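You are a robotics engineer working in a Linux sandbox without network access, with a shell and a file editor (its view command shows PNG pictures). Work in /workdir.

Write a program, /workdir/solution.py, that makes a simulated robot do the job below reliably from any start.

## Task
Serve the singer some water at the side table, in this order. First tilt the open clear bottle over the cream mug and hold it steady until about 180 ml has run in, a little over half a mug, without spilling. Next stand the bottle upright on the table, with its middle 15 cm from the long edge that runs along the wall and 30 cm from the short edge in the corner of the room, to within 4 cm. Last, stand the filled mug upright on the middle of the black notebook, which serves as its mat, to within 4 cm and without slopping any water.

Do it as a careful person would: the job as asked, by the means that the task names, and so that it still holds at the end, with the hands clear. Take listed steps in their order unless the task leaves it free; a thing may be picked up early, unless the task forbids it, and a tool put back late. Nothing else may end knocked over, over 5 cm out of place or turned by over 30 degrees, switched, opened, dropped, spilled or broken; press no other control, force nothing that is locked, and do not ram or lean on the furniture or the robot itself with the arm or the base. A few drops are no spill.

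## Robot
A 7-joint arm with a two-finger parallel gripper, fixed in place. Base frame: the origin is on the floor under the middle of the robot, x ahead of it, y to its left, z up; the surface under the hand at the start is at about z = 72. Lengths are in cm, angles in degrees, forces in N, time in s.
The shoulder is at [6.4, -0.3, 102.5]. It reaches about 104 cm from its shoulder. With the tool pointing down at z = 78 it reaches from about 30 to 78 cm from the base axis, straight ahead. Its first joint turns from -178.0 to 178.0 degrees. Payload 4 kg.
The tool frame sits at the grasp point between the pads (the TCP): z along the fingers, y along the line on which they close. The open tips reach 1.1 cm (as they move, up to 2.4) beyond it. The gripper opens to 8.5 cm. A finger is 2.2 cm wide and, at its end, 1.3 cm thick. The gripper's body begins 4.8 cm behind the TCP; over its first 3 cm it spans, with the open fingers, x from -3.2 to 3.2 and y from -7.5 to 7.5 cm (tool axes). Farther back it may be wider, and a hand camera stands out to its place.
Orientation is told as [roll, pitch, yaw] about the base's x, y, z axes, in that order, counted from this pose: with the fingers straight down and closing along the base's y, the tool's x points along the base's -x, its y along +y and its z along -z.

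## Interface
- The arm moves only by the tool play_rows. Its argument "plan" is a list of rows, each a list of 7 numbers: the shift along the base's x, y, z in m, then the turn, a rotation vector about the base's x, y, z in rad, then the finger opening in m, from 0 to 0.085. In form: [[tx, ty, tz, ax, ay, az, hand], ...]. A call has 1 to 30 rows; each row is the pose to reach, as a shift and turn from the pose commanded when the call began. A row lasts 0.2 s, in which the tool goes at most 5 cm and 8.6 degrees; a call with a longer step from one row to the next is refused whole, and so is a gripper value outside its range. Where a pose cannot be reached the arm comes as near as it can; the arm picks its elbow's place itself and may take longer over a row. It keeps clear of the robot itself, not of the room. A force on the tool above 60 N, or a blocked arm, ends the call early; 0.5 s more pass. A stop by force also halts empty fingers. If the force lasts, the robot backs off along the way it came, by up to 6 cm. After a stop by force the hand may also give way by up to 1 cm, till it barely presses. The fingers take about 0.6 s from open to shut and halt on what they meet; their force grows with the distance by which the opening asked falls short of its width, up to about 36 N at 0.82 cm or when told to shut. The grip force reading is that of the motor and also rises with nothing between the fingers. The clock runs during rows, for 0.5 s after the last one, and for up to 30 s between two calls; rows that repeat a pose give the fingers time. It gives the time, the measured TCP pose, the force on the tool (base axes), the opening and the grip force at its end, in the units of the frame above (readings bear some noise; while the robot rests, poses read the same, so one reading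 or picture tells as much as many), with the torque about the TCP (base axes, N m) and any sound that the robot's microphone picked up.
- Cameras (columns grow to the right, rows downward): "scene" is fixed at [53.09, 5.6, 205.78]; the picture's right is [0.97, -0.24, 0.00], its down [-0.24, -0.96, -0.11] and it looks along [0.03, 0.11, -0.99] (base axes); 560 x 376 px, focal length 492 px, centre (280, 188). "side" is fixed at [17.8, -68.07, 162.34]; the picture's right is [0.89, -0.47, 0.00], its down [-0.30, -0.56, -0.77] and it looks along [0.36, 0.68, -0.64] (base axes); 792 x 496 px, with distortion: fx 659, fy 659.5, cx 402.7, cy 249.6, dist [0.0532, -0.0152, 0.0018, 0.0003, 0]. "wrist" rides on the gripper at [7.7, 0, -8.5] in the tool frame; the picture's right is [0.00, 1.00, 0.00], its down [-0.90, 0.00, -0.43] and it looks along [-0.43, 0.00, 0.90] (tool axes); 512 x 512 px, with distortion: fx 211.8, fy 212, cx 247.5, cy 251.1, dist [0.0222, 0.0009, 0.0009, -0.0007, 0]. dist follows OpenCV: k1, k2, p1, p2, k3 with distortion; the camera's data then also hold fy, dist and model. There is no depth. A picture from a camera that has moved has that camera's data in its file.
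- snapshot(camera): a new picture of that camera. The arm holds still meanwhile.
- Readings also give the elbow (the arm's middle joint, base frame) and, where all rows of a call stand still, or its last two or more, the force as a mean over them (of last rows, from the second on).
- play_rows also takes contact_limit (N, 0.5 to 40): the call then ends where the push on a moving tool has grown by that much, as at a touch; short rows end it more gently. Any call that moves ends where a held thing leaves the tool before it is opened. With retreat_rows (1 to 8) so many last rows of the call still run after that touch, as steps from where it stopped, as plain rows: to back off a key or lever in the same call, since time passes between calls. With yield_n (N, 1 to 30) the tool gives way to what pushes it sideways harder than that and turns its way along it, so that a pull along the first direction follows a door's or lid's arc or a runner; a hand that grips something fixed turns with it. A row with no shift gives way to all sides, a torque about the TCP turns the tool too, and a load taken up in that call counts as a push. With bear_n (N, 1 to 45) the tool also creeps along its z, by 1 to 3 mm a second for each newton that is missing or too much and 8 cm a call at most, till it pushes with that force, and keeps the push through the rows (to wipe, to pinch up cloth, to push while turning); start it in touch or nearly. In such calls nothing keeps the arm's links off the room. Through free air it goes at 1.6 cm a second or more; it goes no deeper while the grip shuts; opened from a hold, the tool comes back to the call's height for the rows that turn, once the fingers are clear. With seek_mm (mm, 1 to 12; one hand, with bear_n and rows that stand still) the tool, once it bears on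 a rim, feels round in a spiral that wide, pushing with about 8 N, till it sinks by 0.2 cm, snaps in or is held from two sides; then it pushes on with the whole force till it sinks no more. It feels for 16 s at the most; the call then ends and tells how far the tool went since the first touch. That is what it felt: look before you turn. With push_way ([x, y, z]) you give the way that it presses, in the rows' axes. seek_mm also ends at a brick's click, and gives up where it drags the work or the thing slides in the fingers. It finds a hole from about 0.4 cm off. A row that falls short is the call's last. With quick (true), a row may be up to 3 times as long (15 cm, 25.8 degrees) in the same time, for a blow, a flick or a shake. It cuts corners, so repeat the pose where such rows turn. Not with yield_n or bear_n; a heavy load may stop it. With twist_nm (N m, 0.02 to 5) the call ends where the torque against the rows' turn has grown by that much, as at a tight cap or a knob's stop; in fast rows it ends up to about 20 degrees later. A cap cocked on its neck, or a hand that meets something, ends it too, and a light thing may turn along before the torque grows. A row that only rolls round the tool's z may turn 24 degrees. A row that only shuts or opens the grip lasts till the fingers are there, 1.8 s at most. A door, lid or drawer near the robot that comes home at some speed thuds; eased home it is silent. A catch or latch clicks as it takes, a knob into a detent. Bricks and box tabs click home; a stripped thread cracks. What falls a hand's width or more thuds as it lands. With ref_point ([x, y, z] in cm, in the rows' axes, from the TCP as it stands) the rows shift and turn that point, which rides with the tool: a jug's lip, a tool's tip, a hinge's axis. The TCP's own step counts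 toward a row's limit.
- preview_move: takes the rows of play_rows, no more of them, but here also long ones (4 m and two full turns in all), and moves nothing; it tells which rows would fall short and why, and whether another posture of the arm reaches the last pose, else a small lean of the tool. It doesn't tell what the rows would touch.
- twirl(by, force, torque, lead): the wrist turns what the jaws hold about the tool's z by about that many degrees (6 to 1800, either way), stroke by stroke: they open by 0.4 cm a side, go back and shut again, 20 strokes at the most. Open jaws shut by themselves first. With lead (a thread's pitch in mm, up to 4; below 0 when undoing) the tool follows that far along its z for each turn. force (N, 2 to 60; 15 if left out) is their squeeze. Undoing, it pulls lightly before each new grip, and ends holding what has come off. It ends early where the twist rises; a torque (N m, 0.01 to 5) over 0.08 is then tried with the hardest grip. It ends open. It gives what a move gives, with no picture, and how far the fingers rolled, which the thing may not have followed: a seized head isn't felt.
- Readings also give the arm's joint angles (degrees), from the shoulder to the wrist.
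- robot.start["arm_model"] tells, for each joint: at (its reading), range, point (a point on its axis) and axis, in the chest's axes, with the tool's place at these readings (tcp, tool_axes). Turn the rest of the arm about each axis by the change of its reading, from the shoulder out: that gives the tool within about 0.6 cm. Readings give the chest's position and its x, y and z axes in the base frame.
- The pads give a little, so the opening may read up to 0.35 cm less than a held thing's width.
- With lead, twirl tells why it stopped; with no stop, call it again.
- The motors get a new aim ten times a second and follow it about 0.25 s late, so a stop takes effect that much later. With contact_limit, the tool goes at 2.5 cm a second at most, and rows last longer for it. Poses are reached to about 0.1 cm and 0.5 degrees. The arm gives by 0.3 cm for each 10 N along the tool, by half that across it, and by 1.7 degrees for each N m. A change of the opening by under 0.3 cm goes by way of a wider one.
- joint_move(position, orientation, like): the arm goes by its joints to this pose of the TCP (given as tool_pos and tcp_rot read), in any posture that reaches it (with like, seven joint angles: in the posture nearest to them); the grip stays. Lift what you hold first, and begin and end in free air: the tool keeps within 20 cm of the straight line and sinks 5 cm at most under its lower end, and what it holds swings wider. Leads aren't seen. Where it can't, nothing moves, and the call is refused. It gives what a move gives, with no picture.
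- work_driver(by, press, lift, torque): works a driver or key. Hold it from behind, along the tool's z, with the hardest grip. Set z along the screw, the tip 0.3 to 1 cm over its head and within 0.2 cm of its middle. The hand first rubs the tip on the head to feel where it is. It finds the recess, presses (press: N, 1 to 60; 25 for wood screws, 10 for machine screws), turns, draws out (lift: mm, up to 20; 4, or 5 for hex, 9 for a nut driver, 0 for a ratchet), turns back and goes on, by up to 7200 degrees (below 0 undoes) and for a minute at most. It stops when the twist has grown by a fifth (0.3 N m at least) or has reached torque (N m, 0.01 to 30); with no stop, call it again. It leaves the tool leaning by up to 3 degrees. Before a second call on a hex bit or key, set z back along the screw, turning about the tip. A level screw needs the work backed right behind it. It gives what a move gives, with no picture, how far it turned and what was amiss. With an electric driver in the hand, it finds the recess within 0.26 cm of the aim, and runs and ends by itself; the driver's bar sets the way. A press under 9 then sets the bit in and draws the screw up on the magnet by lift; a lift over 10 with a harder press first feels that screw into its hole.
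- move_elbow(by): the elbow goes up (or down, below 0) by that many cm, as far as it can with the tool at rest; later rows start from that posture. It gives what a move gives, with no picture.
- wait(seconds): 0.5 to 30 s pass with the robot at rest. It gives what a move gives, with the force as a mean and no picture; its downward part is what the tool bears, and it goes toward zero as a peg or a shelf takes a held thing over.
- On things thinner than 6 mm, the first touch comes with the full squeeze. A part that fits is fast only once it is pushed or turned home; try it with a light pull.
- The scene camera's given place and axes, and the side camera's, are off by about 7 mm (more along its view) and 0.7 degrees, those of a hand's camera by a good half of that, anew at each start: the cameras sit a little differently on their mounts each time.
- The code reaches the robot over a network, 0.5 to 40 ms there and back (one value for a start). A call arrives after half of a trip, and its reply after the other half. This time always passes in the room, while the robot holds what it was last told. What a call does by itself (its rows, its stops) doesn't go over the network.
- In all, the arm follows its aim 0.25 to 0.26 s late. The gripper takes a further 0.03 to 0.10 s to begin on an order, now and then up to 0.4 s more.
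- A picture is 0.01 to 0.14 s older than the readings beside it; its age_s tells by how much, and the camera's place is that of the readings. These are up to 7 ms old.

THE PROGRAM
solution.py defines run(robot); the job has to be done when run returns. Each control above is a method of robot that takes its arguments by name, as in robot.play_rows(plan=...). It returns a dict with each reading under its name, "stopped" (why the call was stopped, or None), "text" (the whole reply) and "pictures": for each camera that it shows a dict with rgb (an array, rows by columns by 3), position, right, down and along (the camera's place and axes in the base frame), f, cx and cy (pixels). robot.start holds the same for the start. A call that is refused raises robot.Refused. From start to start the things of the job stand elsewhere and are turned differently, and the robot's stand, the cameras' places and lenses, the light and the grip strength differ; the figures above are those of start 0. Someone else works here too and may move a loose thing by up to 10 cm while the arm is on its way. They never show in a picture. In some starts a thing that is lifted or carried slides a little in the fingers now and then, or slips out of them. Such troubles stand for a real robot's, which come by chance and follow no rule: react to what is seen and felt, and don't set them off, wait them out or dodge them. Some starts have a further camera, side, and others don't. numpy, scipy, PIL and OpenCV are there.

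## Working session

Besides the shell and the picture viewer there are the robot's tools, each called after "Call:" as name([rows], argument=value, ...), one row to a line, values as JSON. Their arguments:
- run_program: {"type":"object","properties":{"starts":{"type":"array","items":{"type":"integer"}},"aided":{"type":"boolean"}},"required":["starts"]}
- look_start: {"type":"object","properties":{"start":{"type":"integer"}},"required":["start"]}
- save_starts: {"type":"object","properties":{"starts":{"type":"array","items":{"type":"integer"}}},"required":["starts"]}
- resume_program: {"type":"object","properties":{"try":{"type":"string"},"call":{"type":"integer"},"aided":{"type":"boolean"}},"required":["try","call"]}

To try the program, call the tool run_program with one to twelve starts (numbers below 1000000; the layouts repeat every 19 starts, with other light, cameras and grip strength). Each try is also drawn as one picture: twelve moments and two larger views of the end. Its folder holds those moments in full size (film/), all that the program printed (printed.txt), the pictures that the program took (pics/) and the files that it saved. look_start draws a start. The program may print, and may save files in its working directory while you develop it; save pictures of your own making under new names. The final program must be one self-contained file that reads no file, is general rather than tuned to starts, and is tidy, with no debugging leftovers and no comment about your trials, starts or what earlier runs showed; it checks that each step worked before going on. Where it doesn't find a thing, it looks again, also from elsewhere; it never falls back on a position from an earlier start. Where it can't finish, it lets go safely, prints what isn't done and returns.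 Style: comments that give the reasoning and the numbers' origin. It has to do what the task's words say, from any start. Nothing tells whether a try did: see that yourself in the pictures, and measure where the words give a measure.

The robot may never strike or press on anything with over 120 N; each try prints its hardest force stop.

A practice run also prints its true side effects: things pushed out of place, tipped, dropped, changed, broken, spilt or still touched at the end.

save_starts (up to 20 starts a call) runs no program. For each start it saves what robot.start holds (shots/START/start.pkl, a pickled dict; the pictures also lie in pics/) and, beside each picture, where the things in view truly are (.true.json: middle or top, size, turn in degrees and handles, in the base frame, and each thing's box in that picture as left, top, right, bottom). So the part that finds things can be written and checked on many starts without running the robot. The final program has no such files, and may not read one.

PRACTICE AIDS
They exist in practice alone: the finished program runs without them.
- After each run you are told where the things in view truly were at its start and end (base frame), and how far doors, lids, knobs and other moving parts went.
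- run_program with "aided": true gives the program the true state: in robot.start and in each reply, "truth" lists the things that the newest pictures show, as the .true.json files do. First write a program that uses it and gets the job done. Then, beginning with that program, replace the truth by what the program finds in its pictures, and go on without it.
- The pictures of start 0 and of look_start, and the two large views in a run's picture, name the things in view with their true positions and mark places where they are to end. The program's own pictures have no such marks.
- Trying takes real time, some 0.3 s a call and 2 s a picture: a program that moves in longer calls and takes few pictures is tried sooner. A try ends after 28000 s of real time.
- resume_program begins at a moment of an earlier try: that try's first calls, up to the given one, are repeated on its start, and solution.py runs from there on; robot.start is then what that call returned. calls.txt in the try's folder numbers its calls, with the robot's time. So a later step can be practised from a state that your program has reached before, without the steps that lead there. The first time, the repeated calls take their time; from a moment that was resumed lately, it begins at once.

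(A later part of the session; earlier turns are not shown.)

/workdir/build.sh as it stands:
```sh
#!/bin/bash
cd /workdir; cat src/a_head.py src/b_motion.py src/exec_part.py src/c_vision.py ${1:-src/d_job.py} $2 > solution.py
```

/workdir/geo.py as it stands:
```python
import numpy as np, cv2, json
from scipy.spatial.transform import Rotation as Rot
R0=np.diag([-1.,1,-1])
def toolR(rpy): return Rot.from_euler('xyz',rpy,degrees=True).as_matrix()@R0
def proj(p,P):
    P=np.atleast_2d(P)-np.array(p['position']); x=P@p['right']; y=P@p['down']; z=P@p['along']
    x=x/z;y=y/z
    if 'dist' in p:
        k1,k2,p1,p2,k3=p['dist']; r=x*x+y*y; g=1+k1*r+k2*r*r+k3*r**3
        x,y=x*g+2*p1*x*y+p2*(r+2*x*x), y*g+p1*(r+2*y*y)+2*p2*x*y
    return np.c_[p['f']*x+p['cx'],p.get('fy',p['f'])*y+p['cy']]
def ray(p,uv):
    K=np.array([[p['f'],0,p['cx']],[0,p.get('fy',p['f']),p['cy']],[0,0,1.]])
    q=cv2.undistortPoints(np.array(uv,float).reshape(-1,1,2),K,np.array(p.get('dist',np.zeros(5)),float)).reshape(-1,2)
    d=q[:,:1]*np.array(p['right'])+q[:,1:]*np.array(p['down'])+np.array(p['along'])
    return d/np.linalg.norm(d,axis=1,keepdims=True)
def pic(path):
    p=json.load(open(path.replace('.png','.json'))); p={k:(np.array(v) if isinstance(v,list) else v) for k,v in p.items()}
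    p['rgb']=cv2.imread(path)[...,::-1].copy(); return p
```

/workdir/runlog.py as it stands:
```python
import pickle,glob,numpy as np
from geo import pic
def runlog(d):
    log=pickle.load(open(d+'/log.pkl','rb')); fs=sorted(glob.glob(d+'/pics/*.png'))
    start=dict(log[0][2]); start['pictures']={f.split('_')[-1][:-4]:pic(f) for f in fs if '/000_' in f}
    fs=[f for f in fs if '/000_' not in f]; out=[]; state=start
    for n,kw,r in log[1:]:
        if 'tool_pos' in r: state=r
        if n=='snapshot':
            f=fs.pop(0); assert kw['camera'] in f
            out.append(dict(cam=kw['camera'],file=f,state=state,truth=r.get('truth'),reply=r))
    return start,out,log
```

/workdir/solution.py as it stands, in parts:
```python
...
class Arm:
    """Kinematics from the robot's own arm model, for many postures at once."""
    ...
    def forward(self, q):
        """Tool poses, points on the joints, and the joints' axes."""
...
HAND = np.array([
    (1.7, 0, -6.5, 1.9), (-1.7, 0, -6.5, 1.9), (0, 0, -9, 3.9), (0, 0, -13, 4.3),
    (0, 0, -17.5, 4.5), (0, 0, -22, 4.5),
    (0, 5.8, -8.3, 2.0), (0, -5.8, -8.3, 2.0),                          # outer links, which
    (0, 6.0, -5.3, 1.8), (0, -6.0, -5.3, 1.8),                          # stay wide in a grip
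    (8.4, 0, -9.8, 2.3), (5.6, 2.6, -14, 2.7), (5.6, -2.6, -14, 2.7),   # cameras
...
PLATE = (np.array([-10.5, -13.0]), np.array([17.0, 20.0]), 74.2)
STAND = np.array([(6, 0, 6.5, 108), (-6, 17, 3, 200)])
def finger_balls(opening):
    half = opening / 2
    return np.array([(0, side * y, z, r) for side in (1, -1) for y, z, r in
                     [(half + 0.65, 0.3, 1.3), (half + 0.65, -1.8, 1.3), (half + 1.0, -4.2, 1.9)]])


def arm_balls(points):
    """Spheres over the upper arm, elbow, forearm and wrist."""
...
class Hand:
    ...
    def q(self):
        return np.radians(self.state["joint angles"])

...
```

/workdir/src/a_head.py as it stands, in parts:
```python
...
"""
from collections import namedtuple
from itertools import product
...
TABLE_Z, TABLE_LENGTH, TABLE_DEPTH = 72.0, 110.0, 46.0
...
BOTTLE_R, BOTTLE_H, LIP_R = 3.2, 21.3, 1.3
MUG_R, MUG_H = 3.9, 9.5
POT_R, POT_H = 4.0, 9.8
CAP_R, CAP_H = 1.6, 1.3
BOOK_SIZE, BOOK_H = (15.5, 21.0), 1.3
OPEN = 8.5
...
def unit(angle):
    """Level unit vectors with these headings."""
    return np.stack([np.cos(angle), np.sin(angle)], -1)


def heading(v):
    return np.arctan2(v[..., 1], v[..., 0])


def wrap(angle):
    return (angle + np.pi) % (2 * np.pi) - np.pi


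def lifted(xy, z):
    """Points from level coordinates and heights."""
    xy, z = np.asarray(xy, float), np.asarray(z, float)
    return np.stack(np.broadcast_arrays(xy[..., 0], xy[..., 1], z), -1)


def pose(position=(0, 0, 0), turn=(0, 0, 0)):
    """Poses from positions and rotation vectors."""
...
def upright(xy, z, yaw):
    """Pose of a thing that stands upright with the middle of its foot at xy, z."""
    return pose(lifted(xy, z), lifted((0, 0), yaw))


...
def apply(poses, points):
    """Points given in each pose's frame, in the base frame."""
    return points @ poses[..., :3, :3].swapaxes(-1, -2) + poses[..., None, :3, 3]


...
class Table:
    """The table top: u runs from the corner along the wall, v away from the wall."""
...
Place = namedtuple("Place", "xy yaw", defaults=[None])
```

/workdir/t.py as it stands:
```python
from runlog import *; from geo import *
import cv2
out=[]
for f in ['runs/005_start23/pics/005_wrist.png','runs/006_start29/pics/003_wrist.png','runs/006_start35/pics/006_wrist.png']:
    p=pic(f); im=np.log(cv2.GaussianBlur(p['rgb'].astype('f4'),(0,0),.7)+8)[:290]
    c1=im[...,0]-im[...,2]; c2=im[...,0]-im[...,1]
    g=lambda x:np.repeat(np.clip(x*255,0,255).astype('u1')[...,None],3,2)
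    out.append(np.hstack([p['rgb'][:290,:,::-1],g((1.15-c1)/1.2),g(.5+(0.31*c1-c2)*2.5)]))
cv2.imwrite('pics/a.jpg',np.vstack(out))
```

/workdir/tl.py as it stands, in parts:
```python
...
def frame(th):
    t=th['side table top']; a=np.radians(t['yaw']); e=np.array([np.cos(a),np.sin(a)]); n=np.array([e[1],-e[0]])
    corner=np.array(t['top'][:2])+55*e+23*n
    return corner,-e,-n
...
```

View /workdir/pics/a.jpg

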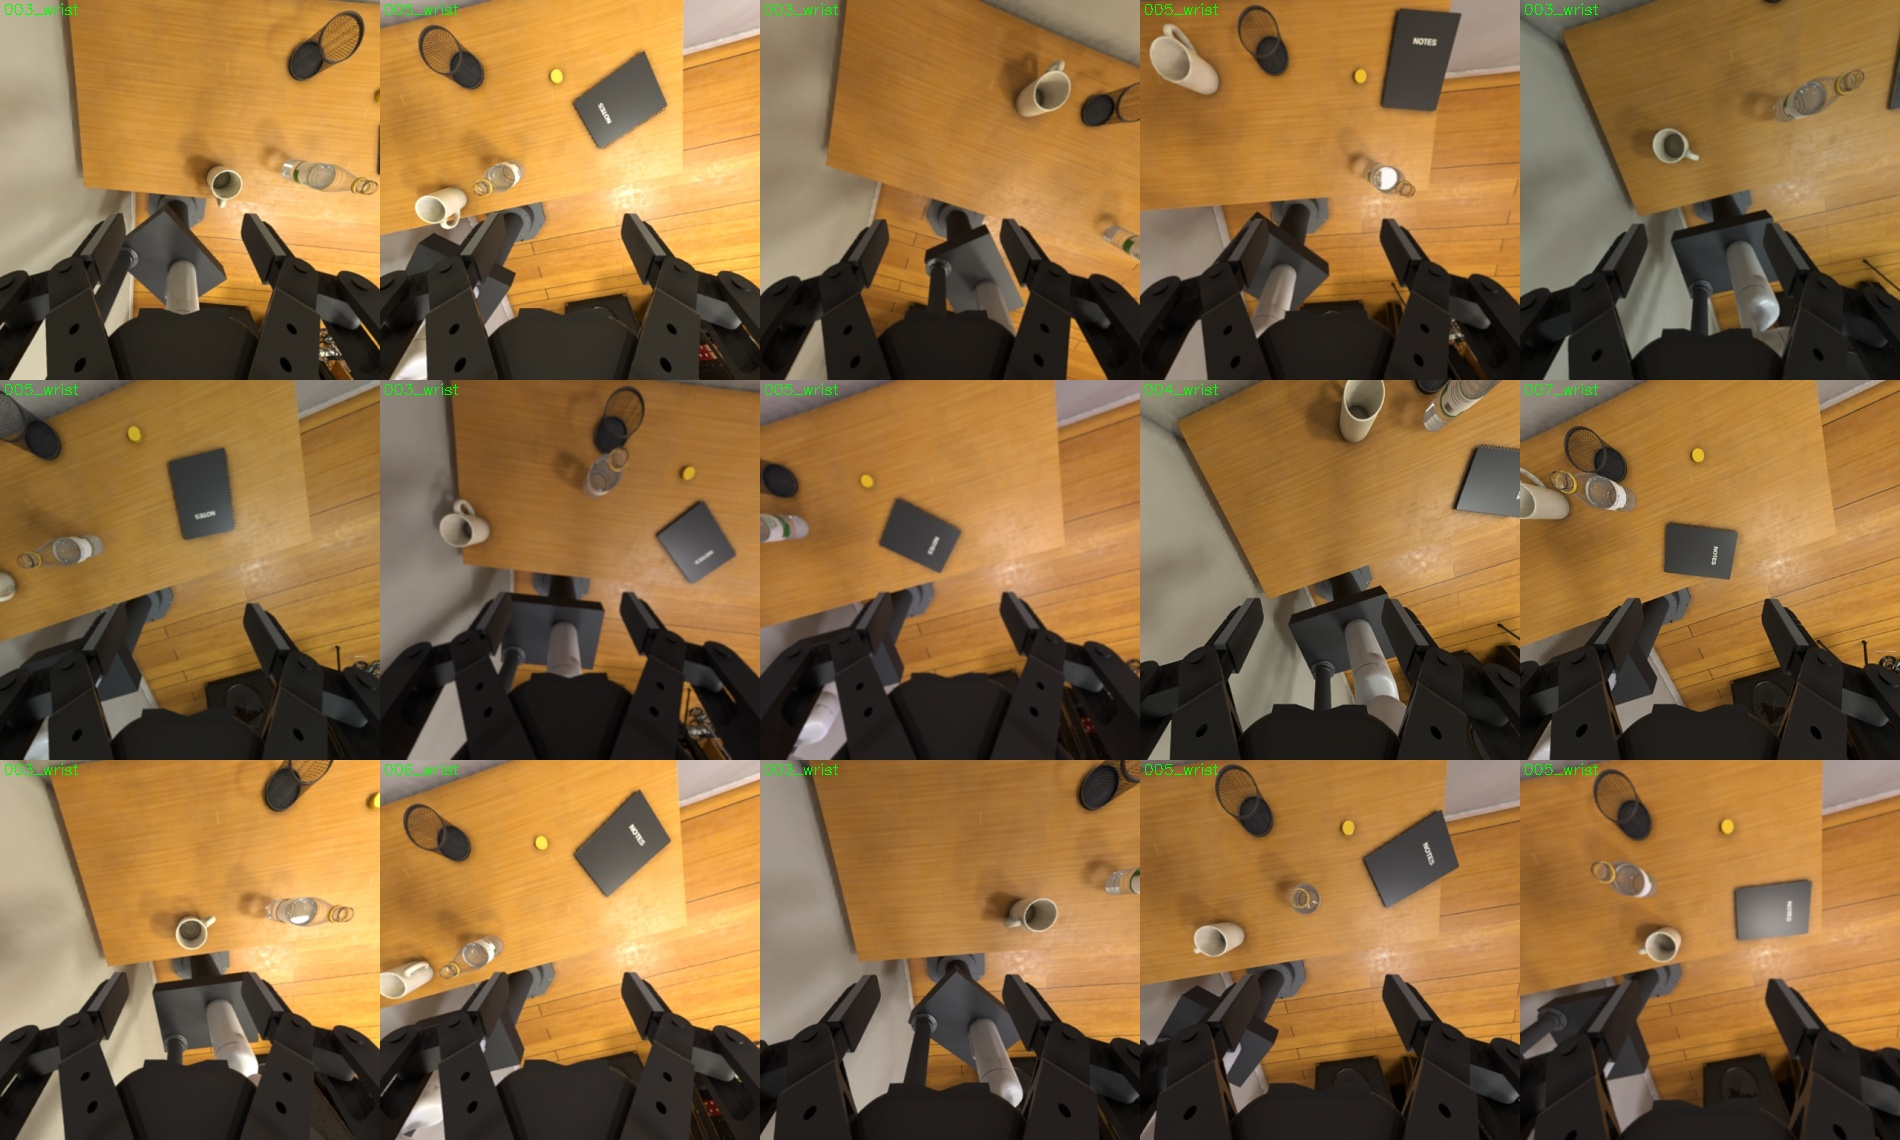

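```bash
cd /workdir; sed -i 's#006_start35/pics/006_wrist#006_start35/pics/005_wrist#' t.py; python3 t.py && echo ok
```

```text
ok
```

View /workdir/pics/a.jpg

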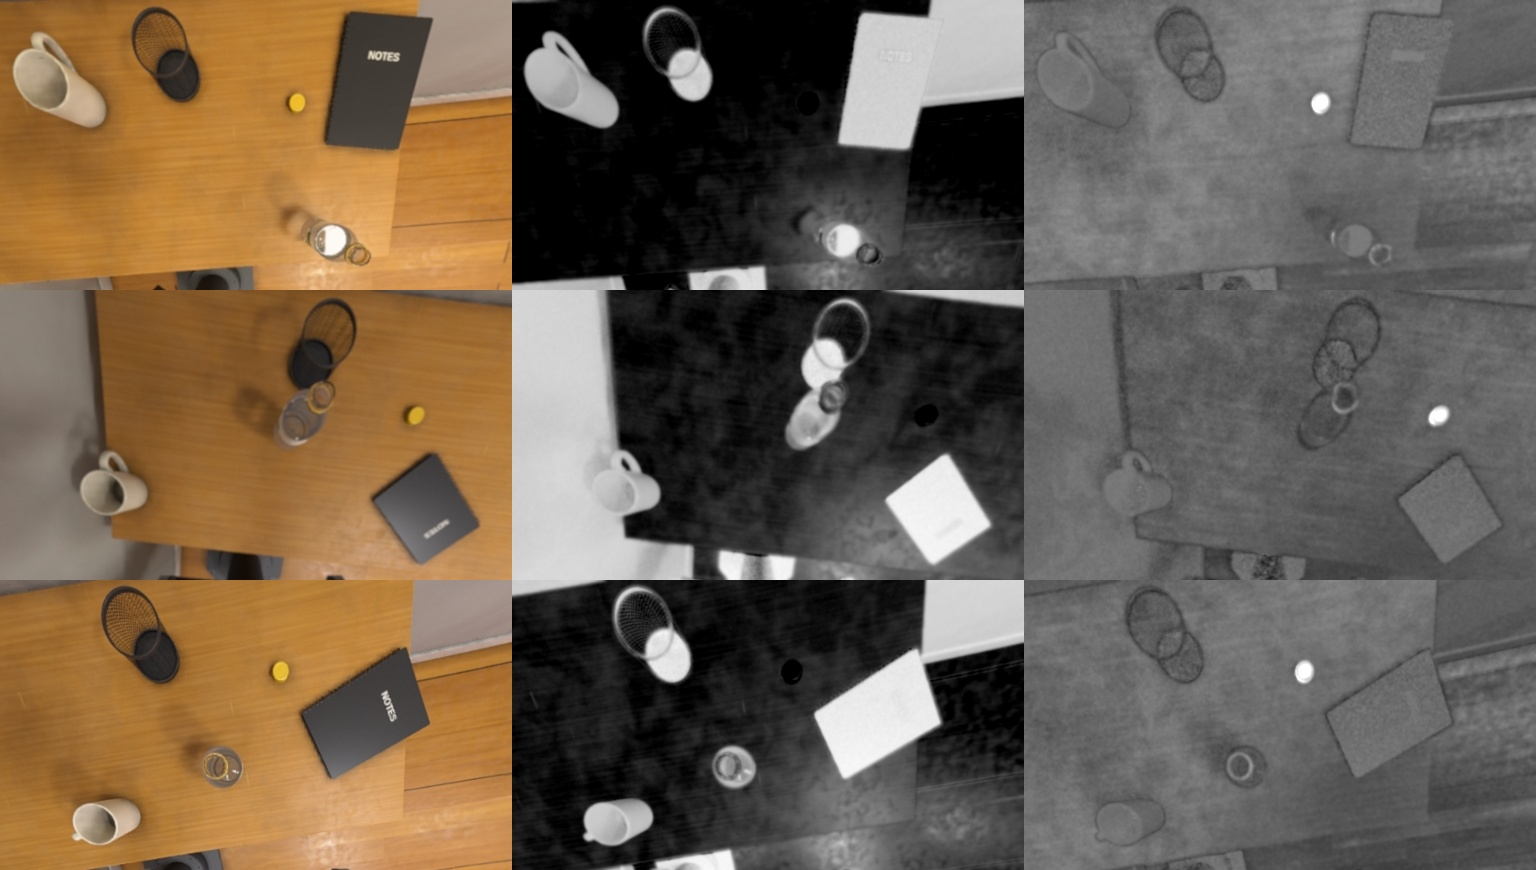

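```bash
cd /workdir
cat > t.py <<'E'
from runlog import *; from geo import *
import cv2
out=[]
for d in ['runs/005_start19','runs/005_start23','runs/006_start29']:
    ims=[cv2.imread(f) for f in sorted(glob.glob(d+'/pics/*wrist.png'))]
    m=np.max(ims,0)[260:380,90:200]; m=(255*(m/255.)**.6).astype('u1')
    m=cv2.resize(m,None,fx=3.5,fy=3.5,interpolation=cv2.INTER_CUBIC); out.append(m)
def profile(f,xy,yaw=None,H=23,W=9,sc=18):
    p=pic(f); d=np.array(xy)-p['position'][:2]; d/=np.linalg.norm(d); e=np.array([d[1],-d[0],0]) if yaw is None else np.array([np.cos(yaw),np.sin(yaw),0])
    a,b=np.meshgrid(np.arange(-5,W,1/sc),np.arange(H,H-420/sc,-1/sc)[:420])
    uv=proj(p,np.r_[xy,72]+a.reshape(-1,1)*e+b.reshape(-1,1)*[0,0,1]).reshape(*a.shape,2).astype('f4')
    im=cv2.remap(p['rgb'][...,::-1].copy(),uv[...,0],uv[...,1],cv2.INTER_CUBIC)
    for k in range(-4,W,2): cv2.line(im,((k+5)*sc,0),((k+5)*sc,999),(200,0,0),1)
    for k in range(0,H,2): cv2.line(im,(0,(H-k)*sc),(999,(H-k)*sc),(200,0,0),1)
    return im
out.append(profile('shots/16/pics/000_scene.png',[40.9,19.4],np.radians(153),H=12,W=10,sc=30))
out.append(profile('runs/004_start1/pics/007_wrist.png',[35.9,-34.3],None,H=23,W=5))
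cv2.imwrite('pics/a.jpg',np.hstack(out))
E
python3 t.py && echo ok
```

```text
ok
```

View /workdir/pics/a.jpg

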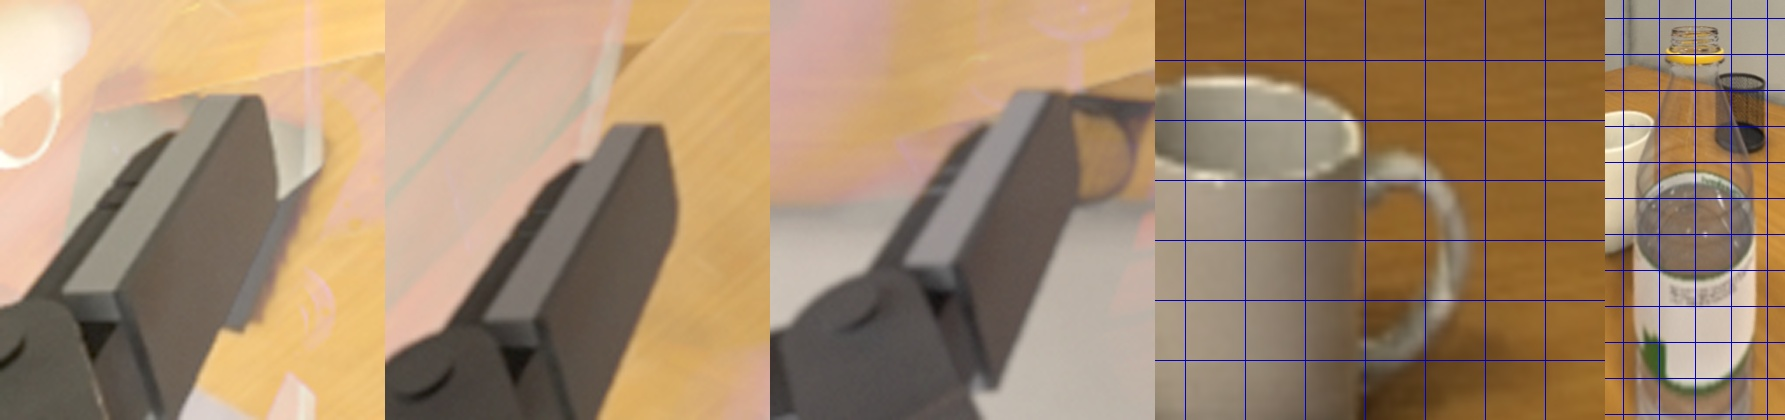

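```bash
cd /workdir; cat > src/c_vision.py <<'E'
# ------------------------------------------------------------------- seeing
# Things are found by trying places for them.  Each thing has cues: pairs of points, of
# which the first must be paler, lighter or yellower in a picture than the second, such as
# just inside and just outside its outline.  Differences are indifferent to a camera's
# brightness and colour cast.  "Pale" is log(blue / red): the orange wood lies about 1 below
# all that is white, grey or black, and shadows hardly change it.
Cue = namedtuple("Cue", "shade more less full weight")   # full: the difference that scores 1


class View:
    """One picture, with its camera and the shades that the cues are read from."""

    def __init__(self, camera, picture):
        self.camera = camera
        self.position = np.array(picture["position"], float)
        self.axes = np.array([picture["right"], picture["down"], picture["along"]], float)
        self.focal = np.array([picture["f"], picture.get("fy", picture["f"])])
        self.centre = np.array([picture["cx"], picture["cy"]])
        self.dist = picture.get("dist", np.zeros(5))
        smooth = cv2.GaussianBlur(np.asarray(picture["rgb"], np.float32), (0, 0), 0.7)
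        red, green, blue = np.moveaxis(np.log(smooth + 8), -1, 0)
        # Wood and grey both have log(red / green) near 0.31 log(red / blue); yellow has less.
        self.shades = {"pale": blue - red, "light": green,
                       "yellow": 0.31 * (red - blue) - (red - green)}
        self.covered = np.zeros(red.shape, np.uint8)

    def project(self, points):
        """Pixels of these points; far outside the picture for points out of sight."""
        local = (points - self.position) @ self.axes.T
        x, y = np.moveaxis(local[..., :2] / np.maximum(local[..., 2:], 0.5), -1, 0)
        k1, k2, p1, p2, k3 = self.dist
        # The lens model only holds as far out as the picture's corners.
        r2 = np.minimum(x * x + y * y, 3.0)
        gain = 1 + r2 * (k1 + r2 * (k2 + r2 * k3))
        bent = np.stack([x * gain + 2 * p1 * x * y + p2 * (r2 + 2 * x * x),
                         y * gain + 2 * p2 * x * y + p1 * (r2 + 2 * y * y)], -1)
        return np.where(local[..., 2:] > 0.5, bent * self.focal + self.centre, -1e4)

    def cover(self, points, margin=0):
        """Ignore the part of the picture within the hull of these points."""
        points = points[(points - self.position) @ self.axes[2] > 1]
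        if len(points) > 2:
            hull = cv2.convexHull(np.clip(self.project(points), -5e3, 5e3).round().astype(np.int32))
            cv2.fillConvexPoly(self.covered, hull, 1)
            if margin:
                cv2.polylines(self.covered, [hull], True, 1, 2 * margin)

    def cover_balls(self, centres, radii):
        for centre, radius in zip(centres, radii):
            toward = (centre - self.position) / np.linalg.norm(centre - self.position)
            across = np.linalg.svd(toward[None])[2][1:]
            self.cover(centre + radius * unit(ROUND) @ across)

    def without(self, *hulls):
        """A copy in which these hulls are ignored as well."""
        other = copy(self)
        other.covered = self.covered.copy()
        for points in hulls:
            other.cover(points, margin=1)
        return other

    def read(self, shade, points):
        """The shade at points (places by points by 3); NaN where it cannot be seen."""
        image = np.where(self.covered, np.float32("nan"), self.shades[shade])
        pixels = self.project(points).astype(np.float32)
        return cv2.remap(image, pixels, None, cv2.INTER_LINEAR, borderValue=np.nan)

    def match(self, cues):
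        """For each place, how well the cues are met (1 at most), and what share is seen."""
        score = seen = 0.0
        for cue in cues:
            step = self.read(cue.shade, cue.more) - self.read(cue.shade, cue.less)
            score += cue.weight * np.nan_to_num(np.tanh(step / cue.full)).mean(1)
            seen += cue.weight * np.isfinite(step).mean(1)
        return score, seen


ROUND = np.radians(np.arange(7.5, 360, 15))


def circle(xy, radius, height, angles=ROUND):
    """For each place, points round an upright axis, at a height over the table."""
    return lifted(xy[:, None] + np.asarray(radius)[..., None] * unit(angles), TABLE_Z + height)


def outline(view, xy, radius, low, high, grow):
    """Points on the outline of an upright cylinder, grown by so much."""
    toward = view.position[:2] - xy
    # The side that faces the camera is bounded by the foot, the far side by the top.
    tangent = np.arccos(np.minimum(1, radius / (np.linalg.norm(toward, axis=1) + 1e-6)))[:, None]
    ends = np.where(np.abs(ROUND - np.pi) < tangent, low - grow, high + grow)
    sides = np.tile(np.linspace(low, high, 7)[1:-1], (len(xy), 2))
    angles = np.hstack([np.tile(ROUND - np.pi, (len(xy), 1)), tangent * np.repeat([1, -1], 5)])
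    return circle(xy, radius + grow, np.hstack([ends, sides]), angles + heading(toward)[:, None])


def solid_cue(view, xy, shade, radius, low, high, gap, full, weight):
    return Cue(shade, outline(view, xy, radius, low, high, -gap),
               outline(view, xy, radius, low, high, gap), full, weight)


def ring_cues(xy, shade, radius, height, gap, full, weight):
    """A thin ring against what lies within and without it."""
    return [Cue(shade, circle(xy, radius, height), circle(xy, radius + side, height + rise),
                full, weight / 2) for side, rise in ((gap, 0), (-gap, 0))]


MUG_RIM_R = 3.68
LABEL_TOP = 11.2
NECK_RING = (1.5, 19.1)    # radius and height of the yellow ring


def mug_cues(view, xy, yaw, gap):
    return [solid_cue(view, xy, "pale", MUG_R, 0, MUG_H, gap, 0.4, 0.55),
            *ring_cues(xy, "light", MUG_RIM_R, MUG_H, gap + 0.25, 0.3, 0.45)]


def bottle_cues(view, xy, yaw, gap):
    """The clear top hardly shows, but the water, the label and the neck's ring do."""
    return [solid_cue(view, xy, "pale", BOTTLE_R - 0.1, 0, LABEL_TOP, gap, 0.3, 0.6),
            *ring_cues(xy, "yellow", *NECK_RING, gap + 0.3, 0.1, 0.4)]


def pot_cues(view, xy, yaw, gap):
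    """The mesh shows the wood through it, but its floor and its rim are black."""
    return [solid_cue(view, xy, "pale", POT_R - 0.1, 0, 0.6, gap, 0.4, 0.3),
            solid_cue(view, xy, "light", POT_R - 0.1, 0, 0.6, gap, -0.4, 0.3),
            *ring_cues(xy, "light", POT_R - 0.15, POT_H - 0.15, gap + 0.25, -0.3, 0.4)]


def cap_cues(view, xy, yaw, gap):
    return [solid_cue(view, xy, "yellow", CAP_R, 0, CAP_H, min(gap, 0.7), 0.2, 1.0)]


def placed(xy, yaw, points):
    """For each place, points that are given in the frame of a thing on the table."""
    return apply(upright(xy, TABLE_Z, yaw), np.asarray(points, float))


def book_cues(view, xy, yaw, gap):
    def border(grow, share=1.0):
        x, y = np.array(BOOK_SIZE) / 2 * share + grow
        along = np.linspace(-0.85, 0.85, 7)
        return placed(xy, yaw, [p for k in along for p in (
            (x, k * y, 1), (-x, k * y, 1), (k * x, y, 1), (k * x, -y, 1))])
    return [Cue("pale", border(-gap), border(gap), 0.4, 0.5),
            Cue("pale", border(0, 0.6), border(2.0), 0.4, 0.25),
            Cue("light", border(-1.5), border(1.5), -0.3, 0.25)]


HANDLE_LINE = [(4.8, 0, 8.3), (5.6, 0, 8.2), (6.3, 0, 7.7), (6.9, 0, 6.8), (7.2, 0, 5.6),
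               (7.0, 0, 4.3), (6.4, 0, 3.3), (5.5, 0, 2.5)]


def handle_cues(view, xy, yaw, gap):
    line = placed(xy, yaw, HANDLE_LINE)
    return [Cue(shade, line, placed(xy, yaw + side, HANDLE_LINE), 0.4, weight)
            for side in (-0.45, 0.45) for shade, weight in (("pale", 0.3), ("light", 0.2))]


def table_cues(view, corner, yaw, gap):
    """The two edges that meet in the corner have the grey walls behind them."""
    def edges(inward):
        return placed(corner, yaw, [(u, -inward, 0) for u in np.linspace(6, 104, 20)]
                      + [(inward, -v, 0) for v in np.linspace(5, 42, 12)])
    return [Cue("pale", edges(-gap), edges(gap), 0.4, 1.0)]


CUES = {"mug": mug_cues, "bottle": bottle_cues, "pot": pot_cues, "cap": cap_cues,
        "book": book_cues, "handle": handle_cues, "table": table_cues}


def support(name, views, xy, yaw, gap):
    """Summed over the views, each place's score and the share of it that is seen."""
    xy, yaw = np.atleast_2d(xy), np.broadcast_to(0.0 if yaw is None else yaw, len(np.atleast_2d(xy)))
    return np.sum([view.match(CUES[name](view, xy, yaw, gap)) for view in views], 0)


def grid(*axes):
    return np.stack(np.meshgrid(*axes, indexing="ij"), -1).reshape(-1, len(axes))


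def refine(name, views, place, gaps=(1.0, 0.5, 0.25, 0.12)):
    """Search ever finer round a place.  Round things have no yaw to search."""
    xy, yaw = place.xy, place.yaw or 0.0
    lever = {"book": 10, "table": 60}.get(name)
    for gap in gaps:
        steps = np.linspace(-1.5, 1.5, 7) * gap
        tries = grid(steps, steps, steps / lever if lever else [0]) + [*xy, yaw]
        *xy, yaw = tries[support(name, views, tries[:, :2], tries[:, 2], max(gap, 0.2))[0].argmax()]
    return Place(np.array(xy), yaw if lever else place.yaw)


def find_table(views, rough=None):
    if rough is None:
        # The robot stands somewhere before the table's free long side, at any heading.
        tries = grid(np.arange(-10, 121, 4.0), np.arange(54, 103, 4.0), np.radians(range(0, 360, 4)))
        corners = -(tries[:, :1] * unit(tries[:, 2]) + tries[:, 1:2] * unit(tries[:, 2] - np.pi / 2))
        score = np.concatenate([support("table", views, corners[part], tries[part, 2], 3.5)[0]
                                for part in np.array_split(np.arange(len(tries)), 8)])
        rough = Table(corners[score.argmax()], tries[score.argmax(), 2])
    return Table(*refine("table", views, Place(rough.corner, rough.yaw), (3, 2, 1, 0.5, 0.25)))


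def search(name, views, xy, count):
    """The best few distinct places among these, refined: (score, seen, place) for each."""
    if name == "book":
        yaws = np.radians(np.arange(0, 180, 12))
        scores = np.array([support(name, views, xy, yaw, 1.5)[0] for yaw in yaws])
        score, yaw = scores.max(0), yaws[scores.argmax(0)]
    else:
        score, yaw = support(name, views, xy, None, 0.7)[0], [None] * len(xy)
    found = []
    for _ in range(count):
        i = score.argmax()
        place = refine(name, views, Place(xy[i], yaw[i]))
        found.append((*support(name, views, *place, 0.5)[:, 0], place))
        score[np.linalg.norm(xy - xy[i], axis=1) < 4] = -np.inf
    return sorted(found, key=lambda entry: -entry[0])


def handle_yaw(views, xy):
    """The heading of the mug's handle, and how clearly it shows."""
    yaws = np.radians(np.arange(0, 360, 3))
    score = support("handle", views, np.tile(xy, (len(yaws), 1)), yaws, 0)[0]
    score = np.convolve(np.r_[score[-2:], score, score[:2]], np.ones(5) / 5, "valid")
    return yaws[score.argmax()], score.max()


def hull_points(name, foot):
    """Points whose hull is the opaque part of a thing with its foot at this pose."""
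    if name == "book":
        x, y = np.array(BOOK_SIZE) / 2
        return apply(foot, grid([-x, x], [-y, y], [0, BOOK_H]))
    radius, height = {"mug": (MUG_R, MUG_H), "bottle": (BOTTLE_R, LABEL_TOP),
                      "pot": (POT_R, POT_H), "cap": (CAP_R, CAP_H)}[name]
    return apply(foot, np.vstack([lifted(radius * unit(ROUND), z) for z in (0, height)]))


def camera_shift(views, tool):
    """How far the hand camera sits from its nominal place, in tool axes.  It is read off
    the open pads, which are dark in every picture while the background changes."""
    view = views[-1].without()
    view.covered[:] = 0
    view.shades = {"light": np.max([v.shades["light"] for v in views], 0)}
    y, tip = OPEN / 2 + 0.02, 1.1

    def edges(grow):
        # The pad is a box 2.2 wide and 0.7 thick.  Its tip and its lower inner edge show.
        half = ([(1.1 + grow, y + k, tip + grow) for k in np.linspace(0.15, 0.55, 5)]
                + [(k, y - grow, tip + grow) for k in np.linspace(-0.8, 0.8, 6)]
                + [(-1.1 - grow, y - grow, k) for k in np.linspace(-1.8, 0.7, 7)])
        return np.vstack([half, np.multiply(half, (1, -1, 1))])

    shift = np.zeros(3)
    for gap in (0.2, 0.1, 0.05, 0.025, 0.012):
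        tries = shift + grid(*[np.linspace(-4, 4, 9) * gap] * 3)
        outside, inside = (apply(tool, edges(side * max(gap, 0.06)) - tries[:, None])
                           for side in (1, -1))
        shift = tries[view.match([Cue("light", outside, inside, 0.7, 1.0)])[0].argmax()]
    return shift


def cover_robot(view, arm, q, opening):
    """Ignore the parts of a picture that the robot itself fills."""
    tool, points, _ = arm.forward(q[None])
    tool = tool[0]
    if view.camera == "wrist":
        y = opening / 2
        for side in (1, -1):
            pad = grid([-1.1, 1.1], [y, y + 1.3], [-2.7, 1.1 + (OPEN - opening) / 4])
            links = np.vstack([grid([-2, 2], [y, 7.5], [-3]), grid([-2, 2], [1, 7.5], [-7])])
            for part in (pad, links):
                view.cover(apply(tool, part * (1, side, 1)), margin=5)
        view.cover(apply(tool, grid([-3.2, 3.2], [-3, 3], [-7, -4.8])), margin=5)
    else:
        balls = np.vstack([HAND, finger_balls(opening)])
        view.cover_balls(apply(tool, balls[:, :3]), balls[:, 3] + 1)
    centres, radii = arm_balls(points)
    view.cover_balls(centres[0], radii + 1)
    (x0, y0), (x1, y1), top = PLATE
    view.cover(grid([x0, x1], [y0, y1], [top - 6, top]), margin=3)
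    for x, y, radius, height in STAND:
        view.cover(grid([x - radius, x + radius], [y - radius, y + radius], [top, min(height, 170)]))


E
sed -i 's/^from collections import namedtuple/from collections import namedtuple\nfrom copy import copy/' src/a_head.py; ./build.sh
cat > tvis.py <<'E'
from runlog import *; from tl import frame; from geo import toolR
import solution as S, time, sys
np.set_printoptions(precision=2,suppress=True,linewidth=200)
def toolof(st):
    T=S.pose(st['tool_pos']); T[:3,:3]=toolR(st['tcp_rot']); return T
def mk(cam,p,st,arm):
    v=S.View(cam,p); v.tool=toolof(st); S.cover_robot(v,arm,np.radians(st['joint angles']),8.5); return v
if __name__=='__main__':
  for d in sorted(glob.glob('runs/00[56]*')):
    start,snaps,log=runlog(d); th={t['name']:t for t in start['truth']}; c,U,V=frame(th); arm=S.Arm(start); t0=time.time()
    first=[mk(k,p,start,arm) for k,p in start['pictures'].items() if k!='side']
    T0=S.find_table(first); t1=time.time()
    W=[v for v in first if v.camera=='wrist']+[mk('wrist',pic(s['file']),s['state'],arm) for s in snaps]
    sh=S.camera_shift(W,W[-1].tool)
    for v in W: v.position+=v.tool[:3,:3]@sh
    T=S.find_table(W,T0); g=c+30*U+15*V
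    out=f"{d[-2:]} sh{sh} T0 {np.linalg.norm(T0.xy(S.SPOT)-g):.1f} T {T.xy(S.SPOT)-g}"
    G=T.xy(S.grid(np.arange(0,111,1.),np.arange(0,47,1.))); G2=T.xy(S.grid(np.arange(0,111,2.),np.arange(0,47,2.)))
    for n,tn in(('mug','mug'),('bottle','water bottle'),('book','notebook'),('pot','pen pot'),('cap','lid')):
        f=S.search(n,W,G2 if n=='book' else G,3); e=np.linalg.norm(f[0][2].xy-th[tn]['centre'][:2]) if tn in th else -1
        sec=[x[0] for x in f[1:] if np.linalg.norm(x[2].xy-f[0][2].xy)>3]+[0]
        out+=f" |{n} {f[0][0]:.2f}/{f[0][1]:.1f} ({sec[0]:.2f})"+(f" e{e:.2f}" if e>=0 else '')
        if n=='mug':
            y,s=S.handle_yaw(W,f[0][2].xy); out+=f" h{np.degrees(S.wrap(y-np.radians(th['mug']['yaw']))):.0f} {s:.1f}"
    print(out,f'{t1-t0:.1f} {time.time()-t1:.1f}s')
E
python3 tvis.py
```

```text
19 sh[-0.34 -0.01  0.55] T0 6.4 T [1.04 4.87] |mug 2.15/3.0 (0.89) e1.90 h0 1.5 |bottle 1.57/3.0 (0.96) e0.33 |book 1.01/1.1 (0.73) e0.42 |pot 2.14/3.0 (0.44) e0.13 |cap 1.57/2.1 (0.44) 1.4 7.4s
20 sh[-0.16  0.35  0.12] T0 10.3 T [4.34 2.14] |mug 1.85/3.0 (1.03) e1.84 h-2 1.5 |bottle 1.58/2.7 (0.96) e0.09 |book 1.68/1.9 (1.11) e0.10 |pot 1.83/2.5 (0.82) |cap 2.33/3.0 (0.50) 1.2 7.4s
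21 sh[ 0.18  0.46 -0.1 ] T0 3.4 T [0.81 4.71] |mug 1.19/1.7 (1.03) e1.70 h-1 0.6 |bottle 1.64/2.3 (0.67) e0.21 |book 1.90/2.1 (1.16) e0.05 |pot 1.21/2.4 (0.61) e0.34 |cap 2.39/3.0 (0.41) e0.30 1.2 6.5s
22 sh[-0.34 -0.01  0.69] T0 6.1 T [1.17 4.34] |mug 1.74/2.2 (0.80) e1.55 h-2 1.7 |bottle 1.19/2.2 (0.90) e0.15 |book 1.36/1.5 (0.83) e0.54 |pot 1.87/2.6 (0.50) |cap 1.61/2.0 (0.32) 1.2 7.0s
23 sh[0.28 0.03 0.34] T0 4.6 T [0.78 4.13] |mug 1.66/2.3 (0.48) e2.20 h1 1.1 |bottle 1.08/1.8 (0.77) e52.89 |book 0.79/1.0 (0.50) e0.84 |pot 1.29/1.8 (0.32) |cap 1.01/2.0 (0.82) 1.2 7.8s
24 sh[ 0.21 -0.1   0.89] T0 6.8 T [3.64 2.09] |mug 1.72/2.2 (1.13) e1.68 h-2 1.5 |bottle 1.70/3.0 (0.91) e0.31 |book 1.66/1.8 (0.93) e0.50 |pot 1.05/1.3 (0.72) |cap 1.53/2.0 (0.51) 1.2 7.2s
25 sh[0.2  0.21 1.23] T0 5.9 T [0.29 4.09] |mug 1.36/1.7 (0.90) e1.67 h0 1.4 |bottle 1.14/1.5 (0.89) e0.09 |book 1.78/2.0 (0.00) e0.55 |pot 1.34/1.8 (0.52) |cap 1.62/2.0 (0.41) 1.4 6.5s
26 sh[-0.53  0.14  0.6 ] T0 2.2 T [1.11 5.03] |mug 1.00/3.0 (0.79) e31.50 h128 0.7 |bottle 1.82/2.5 (0.79) e0.23 |book 2.35/2.6 (1.17) e0.65 |pot 1.59/2.3 (0.73) |cap 1.67/2.0 (0.46) 1.3 6.2s
27 sh[ 0.07 -0.01  0.08] T0 4.7 T [0.31 5.56] |mug 1.27/2.0 (0.68) e1.79 h-2 1.2 |bottle 1.07/1.6 (0.54) e0.17 |book 1.68/1.8 (0.91) e0.20 |pot 1.39/1.8 (0.48) |cap 1.61/2.0 (0.42) 1.1 5.8s
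28 sh[-0.06 -0.31  0.35] T0 4.0 T [0.96 4.64] |mug 1.42/2.0 (1.10) e1.64 h-1 1.2 |bottle 1.81/3.0 (0.82) e0.24 |book 2.34/2.7 (0.00) e0.30 |pot 1.66/2.3 (0.69) |cap 1.53/3.0 (0.63) 1.2 5.5s
29 sh[ 0.06 -0.15 -0.22] T0 4.9 T [4.11 2.47] |mug 1.12/2.6 (1.02) e36.80 h-11 0.5 |bottle 1.50/2.1 (0.60) e0.17 |book 2.27/2.5 (1.23) e0.59 |pot 1.60/2.3 (0.74) e0.22 |cap 2.43/3.0 (0.43) 1.2 8.1s
30 sh[-0.16  0.15  0.9 ] T0 5.8 T [4.23 2.25] |mug 1.21/1.6 (0.93) e1.79 h166 0.6 |bottle 1.52/2.0 (0.80) e0.33 |book 1.45/1.8 (0.93) e0.15 |pot 1.24/2.1 (0.68) |cap 0.81/1.0 (0.44) 1.1 5.7s
31 sh[-0.18 -0.04  0.25] T0 4.8 T [3.78 2.44] |mug 2.15/2.7 (0.96) e1.68 h-3 1.9 |bottle 1.69/3.0 (0.92) e0.11 |book 1.54/1.6 (0.79) e0.54 |pot 2.08/2.8 (0.54) e0.21 |cap 1.95/2.6 (0.34) 1.5 8.1s
32 sh[-0.05 -0.31  1.26] T0 6.5 T [1.35 4.63] |mug 1.30/2.0 (0.99) e1.86 h0 1.3 |bottle 1.73/2.6 (0.82) e0.26 |book 1.59/1.8 (0.82) e0.47 |pot 1.64/2.1 (0.44) |cap 2.03/2.5 (0.45) 1.5 7.7s
33 sh[-0.36  0.36  0.83] T0 7.3 T [1.28 4.7 ] |mug 1.77/2.2 (0.74) e1.86 h2 1.5 |bottle 0.89/1.6 (0.83) e0.25 |book 1.30/1.6 (0.83) e0.30 |pot 2.04/3.0 (0.54) |cap 2.13/2.9 (0.49) 1.1 7.4s
34 sh[-0.51  0.    0.75] T0 5.0 T [0.97 4.78] |mug 1.15/1.9 (0.73) e1.81 h-1 1.0 |bottle 1.15/1.4 (0.61) e0.31 |book 0.98/1.2 (0.60) e0.38 |pot 1.38/1.8 (0.33) |cap 0.75/1.0 (0.57) 1.1 6.1s
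35 sh[-0.56  0.15  1.13] T0 6.3 T [-0.84  3.23] |mug 1.80/3.0 (0.73) e1.69 h3 1.5 |bottle 1.28/1.6 (1.02) e0.16 |book 1.35/1.5 (0.84) e0.52 |pot 1.86/2.4 (0.51) |cap 0.89/1.1 (0.22) 1.3 8.5s
36 sh[-0.45  0.    1.36] T0 5.6 T [-3.16  4.06] |mug 1.38/2.0 (1.14) e1.66 h0 1.4 |bottle 1.91/3.0 (0.83) e0.12 |book 1.33/1.6 (0.99) e0.79 |pot 1.50/3.0 (0.43) e0.71 |cap 1.60/2.0 (0.35) 1.7 8.8s
37 sh[-0.05 -0.39  0.12] T0 6.1 T [0.44 4.39] |mug 1.96/3.0 (1.01) e1.73 h1 1.4 |bottle 1.59/2.4 (1.12) e0.39 |book 1.14/1.3 (0.68) e0.23 |pot 1.50/2.0 (0.60) |cap 0.91/1.0 (0.60) 1.5 8.2s
```

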